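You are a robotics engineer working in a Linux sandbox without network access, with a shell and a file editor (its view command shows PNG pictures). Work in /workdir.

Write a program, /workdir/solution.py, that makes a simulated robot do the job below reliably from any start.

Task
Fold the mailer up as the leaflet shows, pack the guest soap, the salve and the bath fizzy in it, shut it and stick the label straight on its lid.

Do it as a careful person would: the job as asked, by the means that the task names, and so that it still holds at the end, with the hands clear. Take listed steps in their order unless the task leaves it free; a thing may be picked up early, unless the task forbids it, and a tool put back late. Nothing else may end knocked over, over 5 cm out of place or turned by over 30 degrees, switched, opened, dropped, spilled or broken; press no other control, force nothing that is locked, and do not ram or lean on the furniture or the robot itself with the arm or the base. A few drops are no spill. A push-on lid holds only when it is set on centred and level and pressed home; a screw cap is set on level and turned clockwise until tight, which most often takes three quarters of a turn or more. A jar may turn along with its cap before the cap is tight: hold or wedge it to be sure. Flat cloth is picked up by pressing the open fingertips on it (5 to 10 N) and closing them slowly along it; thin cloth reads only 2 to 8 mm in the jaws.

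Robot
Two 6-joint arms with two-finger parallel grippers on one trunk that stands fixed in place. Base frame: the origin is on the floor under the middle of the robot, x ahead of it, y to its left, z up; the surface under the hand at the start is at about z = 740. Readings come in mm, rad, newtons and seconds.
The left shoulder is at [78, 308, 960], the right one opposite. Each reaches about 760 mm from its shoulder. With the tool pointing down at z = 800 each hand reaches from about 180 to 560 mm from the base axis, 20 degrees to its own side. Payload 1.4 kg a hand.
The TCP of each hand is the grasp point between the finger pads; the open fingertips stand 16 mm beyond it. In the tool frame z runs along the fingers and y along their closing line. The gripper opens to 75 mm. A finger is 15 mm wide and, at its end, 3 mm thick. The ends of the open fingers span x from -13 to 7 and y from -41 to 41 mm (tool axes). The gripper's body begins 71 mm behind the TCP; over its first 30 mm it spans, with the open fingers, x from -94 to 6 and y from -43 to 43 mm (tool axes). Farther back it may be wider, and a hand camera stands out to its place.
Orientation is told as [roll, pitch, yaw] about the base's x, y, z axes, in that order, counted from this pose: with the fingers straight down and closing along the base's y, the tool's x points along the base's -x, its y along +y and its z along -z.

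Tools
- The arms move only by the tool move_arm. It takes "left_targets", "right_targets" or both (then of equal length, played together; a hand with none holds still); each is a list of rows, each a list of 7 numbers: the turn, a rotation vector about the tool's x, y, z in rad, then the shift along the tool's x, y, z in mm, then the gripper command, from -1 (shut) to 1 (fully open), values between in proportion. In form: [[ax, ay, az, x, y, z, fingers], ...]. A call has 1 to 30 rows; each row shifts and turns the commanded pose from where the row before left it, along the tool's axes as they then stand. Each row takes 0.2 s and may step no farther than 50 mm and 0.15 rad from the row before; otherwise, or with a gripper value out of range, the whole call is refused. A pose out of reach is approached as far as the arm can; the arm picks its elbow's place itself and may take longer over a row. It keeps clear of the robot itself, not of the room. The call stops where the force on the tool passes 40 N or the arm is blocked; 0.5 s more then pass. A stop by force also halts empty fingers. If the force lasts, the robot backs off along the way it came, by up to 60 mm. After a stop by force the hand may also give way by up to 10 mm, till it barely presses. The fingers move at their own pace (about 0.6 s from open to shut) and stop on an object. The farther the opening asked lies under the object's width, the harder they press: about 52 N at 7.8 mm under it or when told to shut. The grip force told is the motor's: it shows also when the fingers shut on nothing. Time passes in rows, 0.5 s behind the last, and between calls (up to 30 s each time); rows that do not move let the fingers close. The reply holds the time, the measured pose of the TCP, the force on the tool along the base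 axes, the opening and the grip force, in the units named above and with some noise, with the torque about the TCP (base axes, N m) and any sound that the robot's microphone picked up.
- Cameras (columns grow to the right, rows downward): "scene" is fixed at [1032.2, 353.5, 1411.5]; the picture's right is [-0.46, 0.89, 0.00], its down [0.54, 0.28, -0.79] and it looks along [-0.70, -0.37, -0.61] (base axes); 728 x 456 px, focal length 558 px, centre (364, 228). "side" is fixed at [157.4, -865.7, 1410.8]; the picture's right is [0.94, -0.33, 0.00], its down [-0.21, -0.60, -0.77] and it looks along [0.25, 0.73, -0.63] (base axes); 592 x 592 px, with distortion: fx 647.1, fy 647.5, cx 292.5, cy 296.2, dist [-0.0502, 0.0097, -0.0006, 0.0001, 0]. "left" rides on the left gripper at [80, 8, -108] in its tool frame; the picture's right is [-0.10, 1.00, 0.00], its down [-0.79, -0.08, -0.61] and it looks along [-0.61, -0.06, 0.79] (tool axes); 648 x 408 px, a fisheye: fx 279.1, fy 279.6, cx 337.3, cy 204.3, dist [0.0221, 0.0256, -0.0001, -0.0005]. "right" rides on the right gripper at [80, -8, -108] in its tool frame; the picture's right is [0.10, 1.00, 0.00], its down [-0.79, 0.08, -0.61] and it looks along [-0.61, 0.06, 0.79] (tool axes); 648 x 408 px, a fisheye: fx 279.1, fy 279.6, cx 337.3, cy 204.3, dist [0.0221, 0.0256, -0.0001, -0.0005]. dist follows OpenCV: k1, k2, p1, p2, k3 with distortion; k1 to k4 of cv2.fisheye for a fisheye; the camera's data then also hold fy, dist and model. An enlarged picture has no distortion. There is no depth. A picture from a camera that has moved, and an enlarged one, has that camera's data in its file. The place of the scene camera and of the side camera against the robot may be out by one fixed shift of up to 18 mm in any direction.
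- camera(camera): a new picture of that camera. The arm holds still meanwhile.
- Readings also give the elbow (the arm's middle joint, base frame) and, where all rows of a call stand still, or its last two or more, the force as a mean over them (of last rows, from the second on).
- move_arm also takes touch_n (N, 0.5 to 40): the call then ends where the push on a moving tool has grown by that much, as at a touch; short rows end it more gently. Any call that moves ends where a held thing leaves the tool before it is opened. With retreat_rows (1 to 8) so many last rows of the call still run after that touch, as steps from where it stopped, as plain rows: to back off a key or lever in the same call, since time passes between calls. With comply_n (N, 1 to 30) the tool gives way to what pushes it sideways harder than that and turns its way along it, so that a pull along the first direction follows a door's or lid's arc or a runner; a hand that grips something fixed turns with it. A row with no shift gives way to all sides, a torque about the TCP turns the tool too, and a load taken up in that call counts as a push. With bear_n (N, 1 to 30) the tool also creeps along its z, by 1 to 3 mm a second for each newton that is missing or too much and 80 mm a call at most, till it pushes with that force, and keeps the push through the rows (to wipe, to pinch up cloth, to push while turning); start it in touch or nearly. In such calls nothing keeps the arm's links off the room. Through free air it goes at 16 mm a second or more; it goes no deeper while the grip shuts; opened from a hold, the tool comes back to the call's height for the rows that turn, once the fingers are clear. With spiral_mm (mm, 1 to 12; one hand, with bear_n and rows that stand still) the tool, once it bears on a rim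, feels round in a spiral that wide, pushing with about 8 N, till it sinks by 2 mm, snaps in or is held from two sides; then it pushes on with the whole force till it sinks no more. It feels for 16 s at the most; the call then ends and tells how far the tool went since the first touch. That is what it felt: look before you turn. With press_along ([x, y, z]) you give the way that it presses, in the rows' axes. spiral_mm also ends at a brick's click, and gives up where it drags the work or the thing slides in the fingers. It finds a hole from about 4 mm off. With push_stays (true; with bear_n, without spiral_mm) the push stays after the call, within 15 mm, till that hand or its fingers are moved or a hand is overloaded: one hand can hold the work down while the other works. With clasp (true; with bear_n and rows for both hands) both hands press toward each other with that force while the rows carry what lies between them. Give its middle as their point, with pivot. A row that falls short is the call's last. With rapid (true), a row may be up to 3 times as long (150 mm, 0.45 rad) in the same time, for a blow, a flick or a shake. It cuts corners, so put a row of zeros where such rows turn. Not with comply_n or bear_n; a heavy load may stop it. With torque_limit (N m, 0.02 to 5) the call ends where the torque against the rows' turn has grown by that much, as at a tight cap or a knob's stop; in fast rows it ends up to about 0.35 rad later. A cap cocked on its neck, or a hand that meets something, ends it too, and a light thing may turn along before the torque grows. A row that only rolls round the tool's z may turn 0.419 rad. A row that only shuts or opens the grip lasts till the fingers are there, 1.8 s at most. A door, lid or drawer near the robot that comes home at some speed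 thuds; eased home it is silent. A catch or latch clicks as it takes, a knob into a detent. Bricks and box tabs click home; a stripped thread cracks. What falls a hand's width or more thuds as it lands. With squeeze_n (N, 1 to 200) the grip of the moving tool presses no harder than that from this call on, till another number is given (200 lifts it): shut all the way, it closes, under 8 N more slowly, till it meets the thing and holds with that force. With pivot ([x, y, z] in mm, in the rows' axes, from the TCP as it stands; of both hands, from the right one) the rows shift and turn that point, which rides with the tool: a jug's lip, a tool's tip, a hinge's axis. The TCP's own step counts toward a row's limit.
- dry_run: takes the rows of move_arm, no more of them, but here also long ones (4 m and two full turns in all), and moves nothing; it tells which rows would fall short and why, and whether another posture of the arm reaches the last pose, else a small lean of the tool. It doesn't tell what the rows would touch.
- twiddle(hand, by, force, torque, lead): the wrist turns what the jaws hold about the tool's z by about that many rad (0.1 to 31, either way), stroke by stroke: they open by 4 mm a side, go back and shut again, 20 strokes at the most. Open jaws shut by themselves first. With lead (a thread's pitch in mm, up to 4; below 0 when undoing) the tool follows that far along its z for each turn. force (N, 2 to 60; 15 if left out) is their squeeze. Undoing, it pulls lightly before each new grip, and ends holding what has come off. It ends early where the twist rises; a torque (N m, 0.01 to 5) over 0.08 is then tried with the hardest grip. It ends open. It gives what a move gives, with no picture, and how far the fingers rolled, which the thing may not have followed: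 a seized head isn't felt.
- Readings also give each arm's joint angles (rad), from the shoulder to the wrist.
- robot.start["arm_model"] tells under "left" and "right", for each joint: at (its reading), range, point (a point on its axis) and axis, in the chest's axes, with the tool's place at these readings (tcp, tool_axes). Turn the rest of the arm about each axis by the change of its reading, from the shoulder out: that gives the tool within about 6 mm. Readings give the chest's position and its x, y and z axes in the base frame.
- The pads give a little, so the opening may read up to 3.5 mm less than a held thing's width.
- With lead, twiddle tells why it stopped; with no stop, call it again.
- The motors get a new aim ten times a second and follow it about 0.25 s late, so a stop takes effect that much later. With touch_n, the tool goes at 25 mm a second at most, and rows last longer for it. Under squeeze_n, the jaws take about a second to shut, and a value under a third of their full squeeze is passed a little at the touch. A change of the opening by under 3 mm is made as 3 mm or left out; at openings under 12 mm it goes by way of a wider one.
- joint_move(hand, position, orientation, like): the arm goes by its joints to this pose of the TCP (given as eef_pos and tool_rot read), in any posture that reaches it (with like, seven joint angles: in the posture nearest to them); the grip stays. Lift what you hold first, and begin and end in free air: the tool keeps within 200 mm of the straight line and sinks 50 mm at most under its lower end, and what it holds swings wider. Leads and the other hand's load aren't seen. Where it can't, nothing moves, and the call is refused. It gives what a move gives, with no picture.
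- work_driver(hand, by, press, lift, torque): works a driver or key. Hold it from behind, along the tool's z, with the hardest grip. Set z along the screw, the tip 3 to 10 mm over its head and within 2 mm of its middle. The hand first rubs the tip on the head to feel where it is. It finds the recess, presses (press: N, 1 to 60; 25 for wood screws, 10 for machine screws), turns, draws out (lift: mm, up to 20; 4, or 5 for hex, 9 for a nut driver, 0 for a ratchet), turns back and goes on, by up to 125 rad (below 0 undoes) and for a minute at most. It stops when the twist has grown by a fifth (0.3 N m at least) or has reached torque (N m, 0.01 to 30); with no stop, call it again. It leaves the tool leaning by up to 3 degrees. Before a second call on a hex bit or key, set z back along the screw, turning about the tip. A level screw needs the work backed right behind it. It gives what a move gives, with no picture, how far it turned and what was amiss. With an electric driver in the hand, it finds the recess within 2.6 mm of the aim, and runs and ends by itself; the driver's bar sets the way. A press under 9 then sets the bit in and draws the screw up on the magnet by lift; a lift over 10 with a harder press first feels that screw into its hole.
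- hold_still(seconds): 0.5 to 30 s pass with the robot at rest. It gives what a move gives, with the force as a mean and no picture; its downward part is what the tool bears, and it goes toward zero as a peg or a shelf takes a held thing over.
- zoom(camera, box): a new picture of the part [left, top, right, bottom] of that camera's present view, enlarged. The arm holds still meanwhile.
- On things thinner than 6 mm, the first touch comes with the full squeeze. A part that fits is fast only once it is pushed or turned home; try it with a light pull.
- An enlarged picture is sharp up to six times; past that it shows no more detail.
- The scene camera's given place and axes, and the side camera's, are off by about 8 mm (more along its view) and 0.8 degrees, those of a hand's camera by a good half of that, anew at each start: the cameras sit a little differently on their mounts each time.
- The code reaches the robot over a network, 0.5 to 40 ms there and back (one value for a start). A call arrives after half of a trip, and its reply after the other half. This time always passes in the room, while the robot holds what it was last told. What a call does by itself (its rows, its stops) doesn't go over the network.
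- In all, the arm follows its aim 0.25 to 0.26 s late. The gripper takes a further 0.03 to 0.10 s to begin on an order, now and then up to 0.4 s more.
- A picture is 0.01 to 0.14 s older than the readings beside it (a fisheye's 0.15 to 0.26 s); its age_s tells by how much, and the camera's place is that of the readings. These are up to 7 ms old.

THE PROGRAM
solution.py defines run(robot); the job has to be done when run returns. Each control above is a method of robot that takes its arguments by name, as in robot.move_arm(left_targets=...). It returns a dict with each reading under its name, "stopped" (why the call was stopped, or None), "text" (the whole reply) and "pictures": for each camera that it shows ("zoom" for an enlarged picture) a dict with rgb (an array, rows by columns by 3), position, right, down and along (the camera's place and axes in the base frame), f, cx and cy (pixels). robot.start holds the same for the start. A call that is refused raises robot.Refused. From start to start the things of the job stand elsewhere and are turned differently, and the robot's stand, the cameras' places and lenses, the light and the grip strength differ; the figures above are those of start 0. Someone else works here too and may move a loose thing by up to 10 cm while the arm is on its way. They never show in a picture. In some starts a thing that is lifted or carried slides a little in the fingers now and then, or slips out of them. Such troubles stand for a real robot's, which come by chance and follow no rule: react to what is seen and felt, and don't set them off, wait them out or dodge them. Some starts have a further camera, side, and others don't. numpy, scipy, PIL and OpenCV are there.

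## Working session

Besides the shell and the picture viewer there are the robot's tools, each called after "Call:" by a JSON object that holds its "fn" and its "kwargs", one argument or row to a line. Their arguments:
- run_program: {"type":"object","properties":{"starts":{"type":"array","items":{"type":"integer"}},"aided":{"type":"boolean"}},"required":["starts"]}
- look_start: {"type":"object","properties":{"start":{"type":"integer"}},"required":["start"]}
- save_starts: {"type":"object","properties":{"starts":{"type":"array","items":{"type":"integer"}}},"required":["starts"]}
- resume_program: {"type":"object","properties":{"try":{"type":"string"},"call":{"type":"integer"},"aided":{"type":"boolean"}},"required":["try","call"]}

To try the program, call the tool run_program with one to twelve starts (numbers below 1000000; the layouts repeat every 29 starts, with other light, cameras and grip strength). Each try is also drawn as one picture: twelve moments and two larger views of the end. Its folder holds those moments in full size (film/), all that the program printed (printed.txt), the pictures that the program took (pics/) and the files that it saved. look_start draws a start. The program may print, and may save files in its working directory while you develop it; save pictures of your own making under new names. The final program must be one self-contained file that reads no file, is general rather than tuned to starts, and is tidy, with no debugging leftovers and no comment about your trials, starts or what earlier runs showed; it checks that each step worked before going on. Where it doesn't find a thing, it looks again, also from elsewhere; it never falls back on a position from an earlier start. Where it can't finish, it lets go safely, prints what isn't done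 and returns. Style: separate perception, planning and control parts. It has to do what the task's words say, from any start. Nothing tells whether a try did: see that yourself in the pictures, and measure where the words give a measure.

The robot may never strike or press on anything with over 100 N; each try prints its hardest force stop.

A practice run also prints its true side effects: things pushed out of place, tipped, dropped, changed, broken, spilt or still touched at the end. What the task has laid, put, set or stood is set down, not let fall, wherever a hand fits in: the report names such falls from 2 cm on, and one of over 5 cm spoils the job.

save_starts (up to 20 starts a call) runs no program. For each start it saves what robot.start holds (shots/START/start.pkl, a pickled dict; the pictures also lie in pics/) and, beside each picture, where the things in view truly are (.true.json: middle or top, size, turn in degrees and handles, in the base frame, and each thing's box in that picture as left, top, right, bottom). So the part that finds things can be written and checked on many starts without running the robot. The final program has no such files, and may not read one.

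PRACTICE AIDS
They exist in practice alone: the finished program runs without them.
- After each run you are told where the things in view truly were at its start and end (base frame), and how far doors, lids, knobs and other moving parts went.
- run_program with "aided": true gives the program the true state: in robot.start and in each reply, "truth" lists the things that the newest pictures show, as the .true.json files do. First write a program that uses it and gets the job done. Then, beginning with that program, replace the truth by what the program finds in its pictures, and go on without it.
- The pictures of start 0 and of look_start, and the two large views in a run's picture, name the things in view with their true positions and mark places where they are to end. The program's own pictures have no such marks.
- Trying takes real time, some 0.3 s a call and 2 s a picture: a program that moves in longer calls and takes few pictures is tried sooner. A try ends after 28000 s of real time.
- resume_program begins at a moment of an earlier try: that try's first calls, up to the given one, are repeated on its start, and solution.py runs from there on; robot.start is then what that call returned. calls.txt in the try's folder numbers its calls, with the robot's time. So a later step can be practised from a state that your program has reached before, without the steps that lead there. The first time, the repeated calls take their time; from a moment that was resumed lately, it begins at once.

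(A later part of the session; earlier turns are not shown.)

```bash
cd /workdir && cat src/30_view.py src/40_plan.py src/42_room.py
```

```text
# ======================================================================================
# Perception
# ======================================================================================

class View:
    """A picture with its lens, and its camera's pose (x right, y down, z along the view)."""

    def __init__(self, picture):
        self.rgb = np.asarray(picture["rgb"], np.float32)
        self.size = np.array(self.rgb.shape[1::-1])
        self.focal = np.array([picture["f"], picture.get("fy") or picture["f"]])
        self.centre = np.array([picture["cx"], picture["cy"]]) - 0.5
        self.model = picture.get("model")
        self.dist = np.array(picture.get("dist", ()), float)
        u, _, vt = np.linalg.svd(np.array([picture[k] for k in ("right", "down", "along")]).T)
        self.pose = pose(picture["position"], u @ vt)

    def fisheye_gain(self, angle):
        return 1 + sum(k * angle ** (2 * n + 2) for n, k in enumerate(self.dist))

    def pixels(self, points):
        local = apply(inverse(self.pose), points)
        if self.model == "fisheye":
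            radius = np.linalg.norm(local[..., :2], axis=-1, keepdims=True) + 1e-9
            angle = np.arctan2(radius, local[..., 2:])
            flat = local[..., :2] / radius * angle * self.fisheye_gain(np.minimum(angle, 1.5))
        else:
            flat = local[..., :2] / np.maximum(local[..., 2:], 1.0)
            if self.dist.any():
                k1, k2, p1, p2, k3 = self.dist
                r2 = np.minimum((flat ** 2).sum(-1, keepdims=True), 1.5)
                flat = (flat * (1 + k1 * r2 + k2 * r2 ** 2 + k3 * r2 ** 3
                                + 2 * (flat @ (p2, p1))[..., None]) + r2 * (p2, p1))
        return self.centre + self.focal * flat

    def local_rays(self, pixels):
        flat = (np.asarray(pixels, float).reshape(-1, 2) - self.centre) / self.focal
        if self.model == "fisheye":
            radius = np.linalg.norm(flat, axis=1, keepdims=True) + 1e-9
            angle = radius
            for _ in range(12):
                angle = radius / self.fisheye_gain(angle)
            return np.c_[flat / radius * np.sin(angle), np.cos(angle)]
        if self.dist.any():
            flat = cv2.undistortPoints(flat[:, None], np.eye(3), self.dist)[:, 0]
        return unit(np.c_[flat, np.ones(len(flat))])

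    def on_level(self, pixels, z):
        """Where the rays through these pixels meet the level plane at height z."""
        rays = self.local_rays(pixels) @ self.pose[:3, :3].T
        return self.pose[:3, 3] + rays * ((z - self.pose[2, 3]) / np.minimum(rays[:, 2:], -0.02))

    def shows(self, pixels, border=3):
        inside = ((pixels >= border) & (pixels < self.size - border)).all(-1)
        if self.model == "fisheye":
            inside &= np.linalg.norm((pixels - self.centre) / self.focal, axis=-1) < 1.13
        return inside


def sample(image, pixels):
    """Interpolated values of an image at a two-dimensional array of pixels."""
    pixels = np.asarray(pixels, np.float32)
    return cv2.remap(image, pixels[..., 0], pixels[..., 1], cv2.INTER_LINEAR)


def is_teal(rgb):
    red, green, blue = np.moveaxis(rgb, -1, 0)
    return (green > 1.2 * red) & (blue > 1.12 * red) & (green - red > 9) & (blue > 0.8 * green)


def is_wood(rgb):
    red, green, blue = np.moveaxis(rgb, -1, 0)
    return (red > 1.25 * blue) & (red > 1.03 * green) & (green > 1.05 * blue) & (red > 45)


class Outline:
    """Signed distance from the edge of the flat blank, in the box frame."""

    ORIGIN, SCALE = np.array([-330, -220]), 4

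    def __init__(self):
        mask = np.zeros((620 * self.SCALE, 660 * self.SCALE), np.uint8)
        shapes = [(panel.outline, 1) for panel in PANELS.values()] + [(slot, 0) for slot in SLOTS]
        for shape, value in shapes:
            corners = np.round((shape - self.ORIGIN) * self.SCALE * 16).astype(np.int32)
            cv2.fillPoly(mask, [corners], value, shift=4)
        inside, outside = (cv2.distanceTransform(m, cv2.DIST_L2, 0) for m in (mask, 1 - mask))
        self.field = cv2.GaussianBlur(np.where(mask, 1 - inside, outside), (0, 0), 1) / self.SCALE

    def distance(self, points):
        cells = (points[..., :2] - self.ORIGIN) * self.SCALE
        return ndimage.map_coordinates(self.field, [cells[..., 1], cells[..., 0]], order=1,
                                       mode="nearest", output=float)


OUTLINE = Outline()


def table_grid(step, z=TABLE_Z):
    x, y = np.meshgrid(np.arange(0, 900, step), np.arange(-750, 750, step), indexing="ij")
    return np.stack([x, y, np.full(x.shape, z)], -1).astype(float)


def find_blank(views):
    """The flat blank's frame, roughly, and the share of it that was seen to be teal."""
    step, half = 5, 60
    grid = table_grid(step)
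    votes = np.zeros(grid.shape[:2], np.float32)
    for view in views:
        pixels = view.pixels(grid)
        colours = sample(cv2.GaussianBlur(view.rgb, (0, 0), 1), pixels)
        votes += view.shows(pixels) * (1.0 * is_teal(colours) - is_wood(colours))
    votes = np.pad(np.clip(votes, -1, 1), half)
    offsets = step * np.stack(np.mgrid[-half:half + 1, -half:half + 1], -1)
    best = (-np.inf, None)
    for yaw in range(-180, 180, 3):
        distance = OUTLINE.distance(offsets @ on_table(0, 0, yaw)[:2, :2])
        template = ((distance < 0) - 0.5 * ((distance > 0) & (distance < 20))).astype(np.float32)
        scores = cv2.matchTemplate(votes, template, cv2.TM_CCORR) / np.abs(template).sum()
        cell = np.unravel_index(scores.argmax(), scores.shape)
        if scores[cell] > best[0]:
            best = (scores[cell], on_table(*grid[cell][:2], yaw))
    return best[1], best[0]


def teal_borders(view):
    """Subpixel points where teal card ends against the wooden table."""
    image = cv2.GaussianBlur(view.rgb, (0, 0), 0.6)
    teal = is_teal(image).astype(np.uint8)
    contours = [c[:, 0] for c in cv2.findContours(teal, cv2.RETR_LIST, cv2.CHAIN_APPROX_NONE)[0]
                if len(c) > 30]
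    if not contours:
        return np.zeros((0, 2))
    points = np.vstack(contours)
    slope = np.stack(np.gradient(cv2.GaussianBlur(teal.astype(np.float32), (0, 0), 1.5))[::-1], -1)
    normals = -unit(slope[points[:, 1], points[:, 0]])
    steps = np.arange(-4, 9.01, 0.5)
    colours = sample(image, points[:, None] + steps[:, None] * normals[:, None])
    beyond = colours[:, -4:].mean(1)
    cool = colours[..., 1:].sum(-1) - colours[..., 0] * (beyond[:, 1:].sum(-1) / (beyond[:, 0] + 1e-3))[:, None]
    cool /= np.maximum(cool[:, :3].mean(1, keepdims=True), 1.0)
    rows, cross = np.arange(len(points)), np.argmax(cool < 0.5, 1)
    before, after = cool[rows, cross - 1], cool[rows, cross]
    shift = steps[cross - 1] + 0.5 * (before - 0.5) / np.maximum(before - after, 1e-6)
    return (points + shift[:, None] * normals)[is_wood(beyond) & (cross > 3) & (cross < 14)]


def locate_camera(view, blank):
    """The camera's pose in the frame of the flat blank, or None if the outline does not fit."""
    borders = teal_borders(view)
    if len(borders) < 200:
        return None
    rays, guess = view.local_rays(borders), inverse(blank) @ view.pose
    reach = np.linalg.norm(guess[:3, 3])

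    def moved(x):
        return pose(guess[:3, 3] + x[:3], rotation(x[3:] / reach) @ guess[:3, :3])

    def misfit(x, stiffness):
        camera = moved(x)
        directions = rays @ camera[:3, :3].T
        ranges = (CARD - camera[2, 3]) / np.minimum(directions[:, 2], -0.05)
        distances = OUTLINE.distance(camera[:3, 3] + directions * ranges[:, None])
        return np.r_[distances * np.median(ranges) / ranges, stiffness * x]

    x = np.zeros(6)
    for tolerance, stiffness in ((10, 1), (3, 0.3), (1, 0.03), (0.4, 0.003)):
        x = least_squares(misfit, x, loss="cauchy", f_scale=tolerance, args=(stiffness,),
                          max_nfev=30).x
    fitting = np.abs(misfit(x, 0)[:-6]) < 1.2
    return moved(x) if fitting.sum() > 200 and fitting.mean() > 0.55 else None


# ======================================================================================
# Planning
# ======================================================================================

OVERFOLD = 142.0    # card that is held this far over springs back to nearly square
SETTING_TIME = 5.0  # s for which a crease is held bent
DRAG_EXCESS = 1.3   # fingertips creep on the card that they drag
THRUST = 12.0       # N against a cut edge, so that friction can lift it
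ELBOW_ROOM = 25.0   # what an arm keeps free around it on its way
FORK = 40.0         # opening of a hand that has one finger under a panel and one over it


def sprung_back(degrees):
    """Where a crease comes to rest after it was held at this angle."""
    return 0.61 * degrees - 3.5


def grip(position, heading=-90.0, lean=(0.0, 0.0)):
    """A fingertip pose.

    With the fingers straight down, `heading` is the direction (degrees from X) in which the
    camera stands out; the hand is then leant over its tips by `lean` degrees towards X and Y.
    """
    upright = np.array([[cosd(heading), sind(heading), 0], [sind(heading), -cosd(heading), 0],
                        [0, 0, -1]]).T
    return pose(position, rotation(np.radians([-lean[1], lean[0], 0])) @ upright)


def rest_pose(hand):
    return grip((290, -SIDE[hand] * 310, TABLE_Z + 220), 180)


def survey_poses(hand, blank):
    """Varied poses from which a hand's camera sees most of the flat blank."""
    side = SIDE[hand]
    x, y, _ = apply(blank, (0, 30, 0))
    frame = on_table(np.clip(x, 320, 420), y, -90)
    wishes = [(0, 30, 150, 0, (0, 0)), (60, 20, 105, 0, (40, 0)), (90, -10, 105, 60, (35, -10)),
              (0, -10, 115, 110, (10, 10)), (-40, 10, 105, 50, (-15, 0)), (0, 40, 110, 10, (0, -25)),
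              (90, 30, 105, -50, (15, -10)), (60, 0, 110, -30, (20, 20)), (-30, 10, 105, 20, (30, 10))]
    poses = []
    for aside, ahead, up, turn, lean in wishes:
        for back in range(0, 200, 20):
            wish = frame @ grip((side * (aside + back), ahead - 0.6 * back, up), -90 + side * turn,
                                (side * lean[0], lean[1]))
            if joint_margin(hand, wish) > 0.2:
                poses.append(wish)
                break
    return poses


def viewing_pose(room, hand, point, obstacles, height=150):
    """A pose, about this far over the table, from which a hand's camera looks down on a point."""
    def merit(choice):
        back, turn, pitch = choice
        tip = tip_for(*choice)
        space = min(room.margin(hand, tip), gap_between(arm_balls(hand, joint_angles(hand, tip), 0.0), obstacles))
        off_axis = np.degrees(np.arccos(unit(apply(inverse(tip), point) - (85, 0, -124)) @ (-0.45, 0, 0.89)))
        return 3 * min(space, 25) - back / 10 - abs(turn) / 10 - max(off_axis - 8, 0)

    def tip_for(back, turn, pitch):
        heading = homeward + turn
        direction = np.array([cosd(heading), sind(heading)])
        return grip((*point[:2] + back * direction, TABLE_Z + height), heading, pitch * direction)

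    homeward = np.degrees(np.arctan2(*(SHOULDER * (1, SIDE[hand], 1) - point)[1::-1]))
    return tip_for(*max(itertools.product(range(-40, 241, 40), (0, -45, 45, -90, 90), range(-20, 31, 10)), key=merit))


HAND_BALLS = np.array([(91, -8, -131, 21), (45, -8, -135, 8), (-45, 0, -58, 14), (-39, 0, -135, 30),
                       (-39, 0, -175, 34), *((x, y, -92, 14) for x in (-79, -39, 1) for y in (-33, 33))])
FINGER_BALLS = np.array([(0, 0, -5, 6), (-4, 0, -18, 11), (0, 4, -38, 10), (-22, 4, -38, 10), (0, 10, -62, 14),
                         (-36, 8, -60, 14), (-70, 10, -74, 14)])


def arm_balls(hand, angles, opening=None, bare=0.0):
    """Balls (x, y, z, radius) that fill an arm; with an opening also its fingers, but for `bare` mm."""
    tip, joints, axes = arm_chain(angles)
    balls = HAND_BALLS if opening is None else np.vstack(
        [HAND_BALLS] + [(FINGER_BALLS + (0, opening / 2, 0, 0)) * (1, side, 1, 1) for side in (-1, 1)])
    balls = balls[balls[:, 2] < -bare]
    forearm = joints[3] + np.outer((0, 60, 120, 180), rotation(FOREARM_BEND * axes[2]) @ unit(joints[2] - joints[3]))
    centres = np.vstack([apply(tip, balls[:, :3]), joints[4] - 58 * axes[4], joints[2], forearm])
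    return np.c_[centres * (1, SIDE[hand], 1), np.r_[balls[:, 3], 38, 45, 46, 36, 36, 36]]


def mailer_balls(box, angles):
    """Small balls that cover the mailer."""
    frames = panel_frames(angles)
    centres = np.vstack([apply(box @ frames[name], panel.samples()) for name, panel in PANELS.items()])
    return np.c_[centres, np.full(len(centres), 3.0)]


def other_arm_balls(hand, tip, opening):
    """Balls round an arm as the other one has to see it: the robot keeps its arms well apart."""
    return arm_balls(hand, joint_angles(hand, tip), opening) + (0, 0, 0, 10)


def gap_between(balls, others):
    return (cdist(balls[:, :3], others[:, :3]) - balls[:, 3:] - others[:, 3]).min()


def box_distance(points, centre, half):
    beyond = np.abs(points - centre) - half
    return np.linalg.norm(np.maximum(beyond, 0), axis=-1) + np.minimum(beyond.max(-1), 0)


class Room:
    """What stands around the mailer, as blocks: each a frame, a middle in it and half its size."""

    def __init__(self):
        self.blocks = {"trunk": (np.eye(4), (0, 0, 821), (157, 440, 33)),
                       "unexplored": (on_table(0, 0, 0), 0, (2000, 2000, 70))}

    def furnish(self, label, goods, leaflet):
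        """The label lies on its feeder, and the goods on a tray beyond which the arms don't go."""
        soap, salve, fizzy = (goods[name][:2, 3] for name in GOODS)
        tray = on_table(*(0.4 * soap + 0.3 * salve + 0.3 * fizzy), np.degrees(np.arctan2(*(soap - fizzy)[::-1])) - 106)
        limit = max(450, *apply(tray, [(x, y, 0) for x in (-85, 85) for y in (-110, 110)])[:, 1] + 20)
        self.blocks = {"trunk": self.blocks["trunk"], "tray": (tray, 0, (85, 110, 15)),
                       "feeder": (label, (0, 38, -LABEL_HEIGHT), (60, 60, 76)), "label": (label, 0, (30, 45, 1)),
                       "leaflet": (leaflet @ turn_about((0, 0, 0), RIGHTWARD, -20), (0, 200, 0), (900, 200, 400)),
                       "beyond": (on_table(0, limit + 500, 0), 0, (2000, 500, 2000))}
        self.blocks |= {name: (goods[name], 0, size) for name, size in GOODS.items()}

    def clearance(self, points):
        return np.min([box_distance((points - frame[:3, 3]) @ frame[:3, :3], middle, half)
                       for frame, middle, half in self.blocks.values()], 0)

    def free(self, balls):
        return (np.minimum(self.clearance(balls[:, :3]), balls[:, 2] - TABLE_Z) - balls[:, 3]).min()

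    def margin(self, hand, tip):
        """How much room (mm) an arm has at this pose; a degree to a joint's end counts as 2 mm."""
        angles = joint_angles(hand, tip)
        return min(self.free(arm_balls(hand, angles)), *2 * np.degrees(np.r_[angles - JOINT_LOW, JOINT_HIGH - angles]))

    def route(self, hand, start, goal, opening, obstacles):
        """Poses on a short way through the joints' space that keeps off the room and the obstacles."""
        def clearance(angles):
            balls = arm_balls(hand, angles, opening)
            return min(self.free(balls), gap_between(balls, obstacles))

        def steps(*corners):
            return np.vstack([np.linspace(a, b, 2 + int(np.abs((b - a) * JOINT_LEVER).max() / 18))[1:]
                              for a, b in zip(corners, corners[1:])])

        first, last = (joint_angles(hand, within_reach(hand, tip)) for tip in (start, goal))
        at_first, at_last = clearance(first), clearance(last)
        detours = np.random.default_rng(0).normal(size=(150, 6)) * np.linspace(0, 160, 150)[:, None] / JOINT_LEVER
        best, shortfall = None, np.inf
        for detour in detours:
            way = steps(first, *(np.clip(first + share * (last - first) + detour, JOINT_LOW + 0.1, JOINT_HIGH - 0.05)
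                                 for share in (0.2, 0.8)), last)
            count, worst = np.arange(len(way)), 0.0
            wanted = np.minimum(ELBOW_ROOM, np.minimum(at_first + 2 * count, at_last + 2 * count[::-1]) - 2)
            for index in np.argsort(count % 5, kind="stable"):
                worst = max(worst, wanted[index] - clearance(way[index]))
                if worst >= shortfall:
                    break
            else:
                best, shortfall = way, worst
                if worst == 0:
                    break
        return [as_right(hand, arm_chain(angles)[0]) for angles in best[-3::-2][::-1]] + [goal], shortfall
```

```bash
cd /workdir && cat src/45_folds.py src/46_goods.py src/47_pack.py
```

```text
# The strokes below are laid out in the box frame for the right hand; `for_hand` mirrors them.

class Waypoint:
    """Where a hand is to be, how far open, and with what force (N) it is to push there.

    With `finger`, the position is that of the inner face of the finger that lies in that direction.
    """

    def __init__(self, position, heading, lean=(0, 0), opening=0.0, force=(0, 0, 0), finger=None):
        self.pose = grip(position, heading, lean)
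        if finger is not None:
            self.pose = self.pose @ pose((0, -np.sign(self.pose[:3, 1] @ finger) * opening / 2, 0))
        self.opening = opening
        self.force = np.array(force, float)

    def but(self, shift=(0, 0, 0), back=0.0, **changes):
        """A copy that is shifted, drawn back along the fingers, or otherwise changed."""
        result = copy.copy(self)
        vars(result).update(changes)
        result.pose = pose(shift) @ result.pose @ pose((0, 0, -back))
        return result

    def against(self, direction, newtons=0.0):
        """A copy whose fingertips' foremost corner in that direction, not their middle, is there."""
        reach = np.abs(np.asarray(direction) @ self.pose[:3, :2]) @ (TIP_WIDTH / 2, TIP_THICKNESS)
        return self.but(-reach * np.asarray(direction), force=newtons * np.asarray(direction))


def for_hand(hand, stroke):
    if hand == "right":
        return stroke
    flip = np.diag([-1.0, 1.0, 1.0, 1.0])
    return [step.but(pose=flip @ step.pose @ MIRROR, force=flip[:3, :3] @ step.force) for step in stroke]


def pushing_panel(name, spot, angles, heading, lean, newtons=0.0):
    """Shut fingertips on the outer face of a panel, at a spot given as in the flat blank."""
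    frame = panel_frames(angles)[name]
    return Waypoint(apply(frame, (*spot, 0)), heading, lean).against(frame[:3, 2], newtons)


def pin_down(spot, heading, lean, against=(0, 0)):
    """A fingertip comes down on the flat card and keeps it from sliding."""
    touch = Waypoint((*spot, CARD), heading, lean).against(DOWN)
    stroke = [touch.but((0, 0, 70)), touch.but((0, 0, 6)), touch.but(force=15 * DOWN)]
    return stroke + any(against) * [touch.but(force=20 * DOWN + 6 * np.array([*against, 0]))]


def plan_pin(room, hand, box, spots, obstacles, against=(0, 0)):
    """The most upright pin, on the earliest of these spots, that leaves the arm enough room."""
    def merit(choice):
        rank, heading, *lean = choice
        above, low = (box @ step.pose for step in for_hand(hand, pin_down(spots[rank], heading, lean)[:2]))
        angles = joint_angles(hand, low)
        space = min(room.margin(hand, above), room.margin(hand, low), gap_between(arm_balls(hand, angles), obstacles),
                    gap_between(arm_balls(hand, angles, 0.0, 30), obstacles) + 8)
        return min(space, 22) - 0.1 * np.hypot(*lean) - 0.01 * abs(heading) - 2 * rank

    rank, heading, *lean = best = max(itertools.product(range(len(spots)), range(-90, 31, 15), range(0, 49, 8),
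                                                        range(-32, 9, 8)), key=merit)
    print("pin", hand, spots[rank], heading, lean, round(merit(best)))
    return pin_down(spots[rank], heading, lean, against)


def drag(motion):
    """For each hand, the stroke that slides the mailer over the table by pressing on its bottom."""
    strokes = {}
    for hand, side in SIDE.items():
        touch = Waypoint((70, 0, CARD), -60, (8, -12)).against(DOWN)
        x, y, turn = place_of(motion) * (side, 1, side) * DRAG_EXCESS
        poses = [pose((share * x, share * y, 0), rotation((0, 0, np.radians(share * turn)))) @ touch.pose
                 for share in np.linspace(0, 1, 5)]
        pull = 6 * (DOWN + 0.6 * unit(poses[-1][:3, 3] - poses[0][:3, 3]))
        end = touch.but(pose=poses[-1])
        strokes[hand] = ([touch.but((0, 0, 90)), touch.but((0, 0, 6)), touch.but(force=6 * DOWN)]
                         + [touch.but(pose=p, force=pull) for p in poses]
                         + [end.but((0, 0, 6)), end.but((0, 0, 90))])
    return strokes


def lift_edge(edge, outward, heading, length, degrees):
    """One finger presses against a flat panel's cut edge and, by friction, bends it up a little."""
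    outward = np.array([*outward, 0.0])
    touch = Waypoint((*edge, 0.5), heading, 11 * outward[:2], FORK, finger=outward)
    beside = touch.but(4 * outward)
    stroke = [beside.but((0, 0, 60)), beside.but((0, 0, 5)), beside.but(force=4 * DOWN)]
    stroke += [touch.but(force=press * DOWN - thrust * outward)
               for press, thrust in ((5, 4), (5, 8), (10, 8), (11, THRUST), (7, THRUST), (3, THRUST))]
    for angle in np.linspace(0, degrees, 5):
        along = cosd(angle) * outward - sind(angle) * DOWN
        stroke.append(touch.but(length * (along - outward), force=-THRUST * along))
    slack = stroke[-1].but(force=np.zeros(3))
    return stroke + 7 * stroke[-1:] + [slack, beside.but(8 * outward - 0.7 * slack.pose[2, 3] * DOWN)]


def scoop_flap():
    """One finger goes in under the bent-up flap."""
    def fork(x, z, lean):
        return Waypoint((x, 175, z), -90, (lean, 0), FORK, finger=RIGHTWARD)

    return [fork(146, 20, 25), fork(143, 3, 35), fork(124, 3, 38), fork(112, 11, 40), fork(103, 16, 40)]


def holding_flap(wall, flap, slant, opening=0.0, newtons=0.0):
    """Fingers round a lid flap; at no slant they come from the side, at 90 degrees from the tuck."""
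    spot = np.array([107, 175, CARD / 2])
    frames = panel_frames({"back": wall, "right flap": flap})
    flat = Waypoint(spot, -90, (90, 0), opening, newtons * frames["back"][:3, 2])
    return flat.but(pose=frames["right flap"] @ turn_about(spot, (0, 0, 1), slant) @ flat.pose)


def swing_lid(start, end, opening=0.0, effort=1 / 36):
    """The hand on the flap goes from one (wall, flap, slant) to another."""
    return [holding_flap(*hold, opening, effort * hold[0]) for hold in np.linspace(start, end, 8)]


def has_room(room, hand, box, stroke, least=14):
    return all(room.margin(hand, box @ step.pose) > least for step in for_hand(hand, stroke))


def plan_heave(room, hand, box, goal):
    """The holds with which a hand takes the flat lid, bends it up, lets it rest and, at `goal`, leans it back."""
    for wall, slant, flap in itertools.product(range(94, 50, -4), range(-10, 55, 4), range(40, -1, -8)):
        bent = np.array([wall, flap, slant])
        if has_room(room, hand, box, [holding_flap(*bent)]):
            for flat in ((0, first, slant) for first in range(50, 66, 5)):
                slack, leant = (flat + (bent - flat) * (sprung_back(wall) - less) / wall for less in (0, 25))
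                slack[1] = 25
                if (has_room(room, hand, box, swing_lid(flat, bent))
                        and has_room(room, hand, goal, swing_lid(slack, leant))):
                    return flat, bent, slack, leant
    raise Failure("the lid's flap is out of reach")


def plan_second_heave(room, hand, box):
    """The holds with which a hand takes the half-raised lid, bends it over, flattens the flap and lets it rest."""
    for wall, last, slant, flap in itertools.product(range(116, 80, -4), range(76, 89, 4), range(22, 51, 4), (24, 32, 40)):
        start, bent, slack = (56, flap, slant), (wall, -7, slant), (last, 0, slant)
        if has_room(room, hand, box, leave_flap(slack) + swing_lid(bent, slack) + swing_lid(start, bent), 10):
            return start, bent, slack
    raise Failure("the back wall can't be bent over here")


def leave_flap(hold):
    return [holding_flap(*hold, 50).but(back=back) for back in (0, 45)]


def catch_front_wall():
    """One finger presses the raised wall down to a known height, the other goes in under its edge."""
    def fork(y, z, opening, lean=25):
        return Waypoint((66, y, z), 0, (10, -lean), opening, finger=FORWARD)

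    return [fork(-124, 85, 65), fork(-126, 17, 48), fork(-100, 12, 44), fork(-96, 17, 24), fork(-82, 32, 8),
            fork(-74, 38, 0)]


def holding_front(angle, radius=36.0, opening=0.0, x=60.0, slant=34.0):
    """Fingers that pinch the front wall from above, their tips `radius` from its crease."""
    spot = np.array([x, -56.5 - radius, CARD / 2])
    flat = Waypoint(spot, 0, (0, -90), opening)
    return flat.but(pose=panel_frames({"front": angle})["front"] @ turn_about(spot, (0, 0, 1), slant) @ flat.pose)


def anchor_front_wall(angle):
    """The half-raised wall is held down on the table, by a hand that leans away from the lid."""
    return holding_front(angle, 42, 0, 66, 14).but(force=4 * DOWN)


def pushing_front_ear(wall, ear):
    heading, *lean = (np.interp(ear, (-25, 142), ends) for ends in ((-45, 0), (30, 16), (-5, 0)))
    return pushing_panel("right front ear", (133, -84), {"front": wall, "right front ear": ear}, heading, lean,
                         max(ear, 0) / 75)


def pushing_back_ear(wall, ear, name="right back ear", spot=(134, 89)):
    heading, *lean = (np.interp(ear, (-25, 50, 142), values) for values in
                      ((-95, -78, -10 - 1.3 * wall), (38, 38, 46), (30 - 0.4 * wall, -30, -30)))
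    return pushing_panel(name, spot, {"back": wall, name: ear}, heading, lean, max(ear, 0) / 75)


def pushing_flap(wall, flap):
    step = pushing_back_ear(wall, flap, "right flap", (124, 178))
    return step.but(force=3.5 * step.force)


def fold_ear(name, wall, degrees):
    """The stroke that pushes a wall's ear or the lid's flap round, and the one that leaves it."""
    push = functools.partial({"front": pushing_front_ear, "back": pushing_back_ear, "lid": pushing_flap}[name], wall)
    approach = [(25, -15, 60)] if name == "front" else [(45, 0, 60), (25, 0, 5)]
    slack = sprung_back(degrees) - 25
    clear = push(slack).but((0, 0, 25), back=30)
    return ([*map(push(-25).but, approach), *map(push, np.linspace(-25, degrees, 9))],
            [*map(push, np.linspace(degrees, slack, 4)), clear, clear.but((30, 0, 50))])


def bridging_ears(wall, newtons=0.0):
    """The rear finger's slanting edge lies on the back ear's; with the wall up the other lies on the front ear's."""
    spot = apply(panel_frames({"back": wall, "right back ear": 90})["right back ear"], (138, 101, CARD / 2))
    step = Waypoint(spot - (0, 4, 0), -180, (47, 0), 24, newtons * DOWN, finger=-FORWARD)
    return step.but(pose=step.pose @ pose((17, 0, 15)))


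def stand_back_wall(wall):
    """The fingers follow the back ear down and forward, till they bear on both ears."""
    return [bridging_ears(wall).but((20, 0, 40)), bridging_ears(wall).but((0, 0, 5))] + [
        bridging_ears(angle, newtons) for angle, newtons in np.linspace((wall, 4), (87, 9), 5)] + [bridging_ears(87, 16)]


def holding_ears(opening=0.0):
    """Fingers that pinch the ends of both ears."""
    return Waypoint((95, 8, 8), -90, (0, -28), opening)


def inner_wall(outer, bend):
    return panel_frames({"right outer": outer, "right top": bend / 2, "right inner": bend / 2})["right inner"]


def holding_wing(outer, bend, opening=0.0):
    """Fingers that pinch the wing's free end."""
    flat = Waypoint((200, 0, CARD / 2), -90, (90, 0), opening)
    slant = turn_about(flat.pose[:3, 3], DOWN, outer / 3.5)
    return flat.but(pose=inner_wall(outer, bend) @ slant @ flat.pose, force=-RIGHTWARD * outer / 30)


def scoop_wing():
    """One finger goes in under the wing's bent-up end."""
    def fork(x, z, lean):
        return Waypoint((x, 0, z), -90, (lean, 0), FORK, finger=RIGHTWARD)

    return [fork(230, 60, 28), fork(230, 12, 28), fork(204, 9, 34), fork(197, 16, 38),
            holding_wing(12, 42, 14), holding_wing(12, 42)]


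def raise_wing():
    return [holding_wing(outer, bend) for outer, bend in np.linspace((12, 42), (92, 8), 7)]


def leave_wing():
    slack = holding_wing(56, 18).but(force=np.zeros(3))
    return [holding_wing(74, 14), slack, slack.but(opening=20), slack.but(back=32, opening=20)]


def roll_wing():
    """The inner finger pushes the wing up and over, till it stands between the fingers like a roof."""
    def lead(outer, bend, lean, opening, reach=33):
        return Waypoint(apply(inner_wall(outer, bend), (163 + reach, -18, 0)), -90, (lean, -21), opening,
                        finger=-RIGHTWARD)

    return [lead(35, 15, 20, 0, 74), lead(35, 15, 25, 0), lead(53, 22, 25, 30), lead(72, 45, 25, 55),
            lead(82, 70, 28, 58), lead(82, 100, 28, 58), lead(84, 108, 26, 48),
            lead(89, 120, 18, 40, 34), lead(90, 140, 5, 33, 37)]


def squeeze_wing():
    """The fingers close the roof into a double wall without dragging its tabs on the floor."""
    return [Waypoint((x, -18, z), -90, (lean, -21), opening, finger=-RIGHTWARD)
            for x, z, lean, opening in ((74, 22, -5, 29), (80, 24, -2, 22), (86, 26, 1, 15), (90, 26, 2, DOUBLE_WALL))]


def holding_side(newtons=0.0, rock=0.0):
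    """Fingers that pinch a double wall and push it down."""
    return Waypoint((94.5, -18, 24), -90, (0, rock - 21), 0.0, newtons * DOWN)


def pressing_side(newtons):
    """Shut fingertips come down on top of a double wall."""
    touch = Waypoint((92, -8, 61), -30, (0, -8))
    return [touch.but((0, 0, 35)), touch.but((0, 0, 5)), touch.but(force=newtons * DOWN)]


def holding_tuck(lid, tuck, slant, radius=12.0, opening=0.0):
    """Fingers that pinch the tuck, their tips `radius` from its crease: below zero they clamp the lid, too."""
    spot = np.array([32, 223 + radius, CARD / 2])
    flat = Waypoint(spot, 0, (0, 90), opening)
    frame = panel_frames({"back": 89, "lid": lid, "tuck": tuck})["tuck"]
    return flat.but(pose=frame @ turn_about(spot, DOWN, slant) @ flat.pose)


def straddling_tuck(lid, tuck, opening, lean):
    """The front finger is on the tuck, the other one behind the lid."""
    frame = panel_frames({"back": 89, "lid": lid, "tuck": tuck})["tuck"]
    return Waypoint(apply(frame, (36, 265, 0)), 0, (15, lean), opening, finger=FORWARD)


def steadying_lid(opening=0.0):
    """Fingers that pinch a folded flap from the front, below the tuck's way."""
    return holding_flap(89, 92, 22, opening).but((0, -8, -22))


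def roll_tuck():
    """The front finger pushes the half-bent tuck round, till tuck and lid stand between the fingers like a roof."""
    steps = [straddling_tuck(*step) for step in ((0, 44, 50, -28), (2, 70, 60, -24), (3, 100, 60, -18),
                                                 (3, 125, 55, -10), (3, 150, 35, -7))]
    return [steps[0].but((0, 8, 12), back=15), *steps]


def pressing_lid(lid, radius, opening=0.0, lean=0.0, newtons=0.0):
    """The rear finger is on the lid, `radius` from its hinge."""
    spot = apply(panel_frames({"back": 89, "lid": lid})["lid"], (30, 114.3 + radius, 0))
    return Waypoint(spot, 0, (12, lean), opening, newtons * DOWN, finger=-FORWARD)


def lower_lid():
    """The lid is swung down by that roof, and the tuck let go only once it is inside the front wall."""
    roof = roll_tuck()[-1]
    swing = [roof.but(pose=turn_about((0, 56.5, 59.3), RIGHTWARD, angle) @ roof.pose, force=3 * DOWN)
             for angle in (12, 28, 42)]
    return swing + [pressing_lid(*step) for step in (
        (62, 72, 32, -48, 3), (78, 72, 32, -46, 5), (79, 74, 33, -30, 5), (79, 76, 38, -14, 5), (80, 78, 48, 0, 5),
        (91, 80, 48, 0, 6), (91, 80, 48, 0, 22))]


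FINGER_OUTLINE = np.array([(0, -6, 6, 2.5), (29, -27, 8, 7.5), (57, -50, 9.5, 19), (70, -89, 10, 24)])
FINGER_EDGES = np.array([(x, y, -up) for a, b in zip(FINGER_OUTLINE, FINGER_OUTLINE[1:])
                         for up, rear, front, thickness in np.linspace(a, b, 5) for x in (rear, front) for y in (0, thickness)])


def finger_edges(tip, opening):
    """Points along the edges of both fingers."""
    return apply(tip, np.vstack([(FINGER_EDGES + (0, opening / 2, 0)) * (1, side, 1) for side in (-1, 1)]))


def distance_from_good(points, name, frame):
    local = apply(inverse(frame), points)
    if name != "guest soap":
        local = np.c_[np.hypot(*local[:, :2].T), np.zeros(len(local)), local[:, 2]]
    return box_distance(local, 0, GOODS[name]).min()


def holding_good(foot, heading, pitch):
    """The fingertip pose for a good that stands at `foot`; the hand leans to its camera's side."""
    return grip(np.add(foot, (0, 0, 15)), heading, pitch * np.array([cosd(heading), sind(heading)])) @ pose((2, 0, 7))


def plan_pick(room, hand, name, goods, pitches, obstacles):
    """How good the best hold on a good is, its fingertip pose, and the nearest pitch within `pitches`."""
    def option(heading, pitch):
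        tip, allowed = goods[name] @ holding_good((0, 0, 0), heading, pitch), np.clip(pitch, *pitches)
        space = min(12, room.margin(hand, tip) / 2, room.margin(hand, pose((0, 0, 70)) @ tip) / 2)
        if space > 0:
            space = min(space, gap_between(arm_balls(hand, joint_angles(hand, tip), 70), obstacles),
                        *(distance_from_good(finger_edges(tip, 70), *good) for good in goods.items() if good[0] != name))
        return min(space, 4 * space - 12) - abs(pitch - allowed) / 4 - abs(pitch) / 100, tip, allowed

    return max((option(heading, pitch) for heading in range(0, 360, 180 if name == "guest soap" else 15)
                for pitch in range(-10, 51, 5)), key=lambda choice: choice[0])


def setting_down(x, pitch):
    """The soap goes in the middle and a tin at either side, tipped so that the wrist clears the lid."""
    if x == 0:
        return Waypoint((0, 0, 0), 0).but(pose=holding_good((0, 4, CARD), -90, pitch))
    foot = np.array([x, 8, CARD + 4])
    return Waypoint((0, 0, 0), 0).but(pose=turn_about(foot, RIGHTWARD, 10) @ holding_good(foot, 0, pitch))


LABEL_HALF = np.array([30.0, 45.0])
LABEL_SPOT = pose((21, 0, 60))


def holding_label(tilt, slant, heading, opening=0.0):
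    """Fingers round the near end of a label that lies at the origin; they bend that end up by `tilt`."""
    spot = np.array([slant / 4, -33, 0])
    flat = Waypoint(spot, heading, (0, -90), opening)
    return flat.but(pose=turn_about((0, -22, 0), RIGHTWARD, -tilt) @ turn_about(spot, -DOWN, slant) @ flat.pose)


def plan_label(room, label, box):
    """The room (mm) that the right arm has, and its holds on the label at the feeder and on the lid."""
    def best_hold(frame, *turn):
        def merit(tilt):
            step = holding_label(tilt, *turn)
            return min(22, *(room.margin("right", frame @ s.pose) for s in (step, step.but((0, -25, 5))))) - tilt / 4

        return max((merit(tilt), (tilt, *turn)) for tilt in range(24, 55, 6))

    options = [(best_hold(label, *turn), best_hold(box @ LABEL_SPOT, *turn))
               for turn in itertools.product(range(-40, 41, 10), (0, 180))]
    (first, take), (second, lay) = max(options, key=lambda holds: holds[0][0] + holds[1][0])
    return min(first + take[0] / 4, second + lay[0] / 4), take, lay


def take_label(hold):
    around = holding_label(*hold, 28).but((0, -2, -5))
    pinch = holding_label(*hold).but((0, 0, 2))
    return [around.but((0, -30, 8)), around, pinch, pinch, pinch.but((0, 0, 25)), pinch.but((0, -5, 75))]


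def lay_label(hold):
    """The hanging label's far end meets the lid first, and the rest is rolled down from there."""
    pinch = holding_label(*hold)
    origin = pinch.but(-pinch.pose[:3, 3] * (0, 1, 1))
    stroke = [origin.but((0, 45 - 77.5 * cosd(slope), 77.5 * sind(slope))) for slope in np.linspace(hold[0] + 16, 9, 6)]
    return [stroke[0].but((0, 0, 25)), *stroke]


def pressing_label(y, newtons, opening=0.0):
    return Waypoint((0, y, 0), -90, (0, 0), opening, newtons * DOWN)
```

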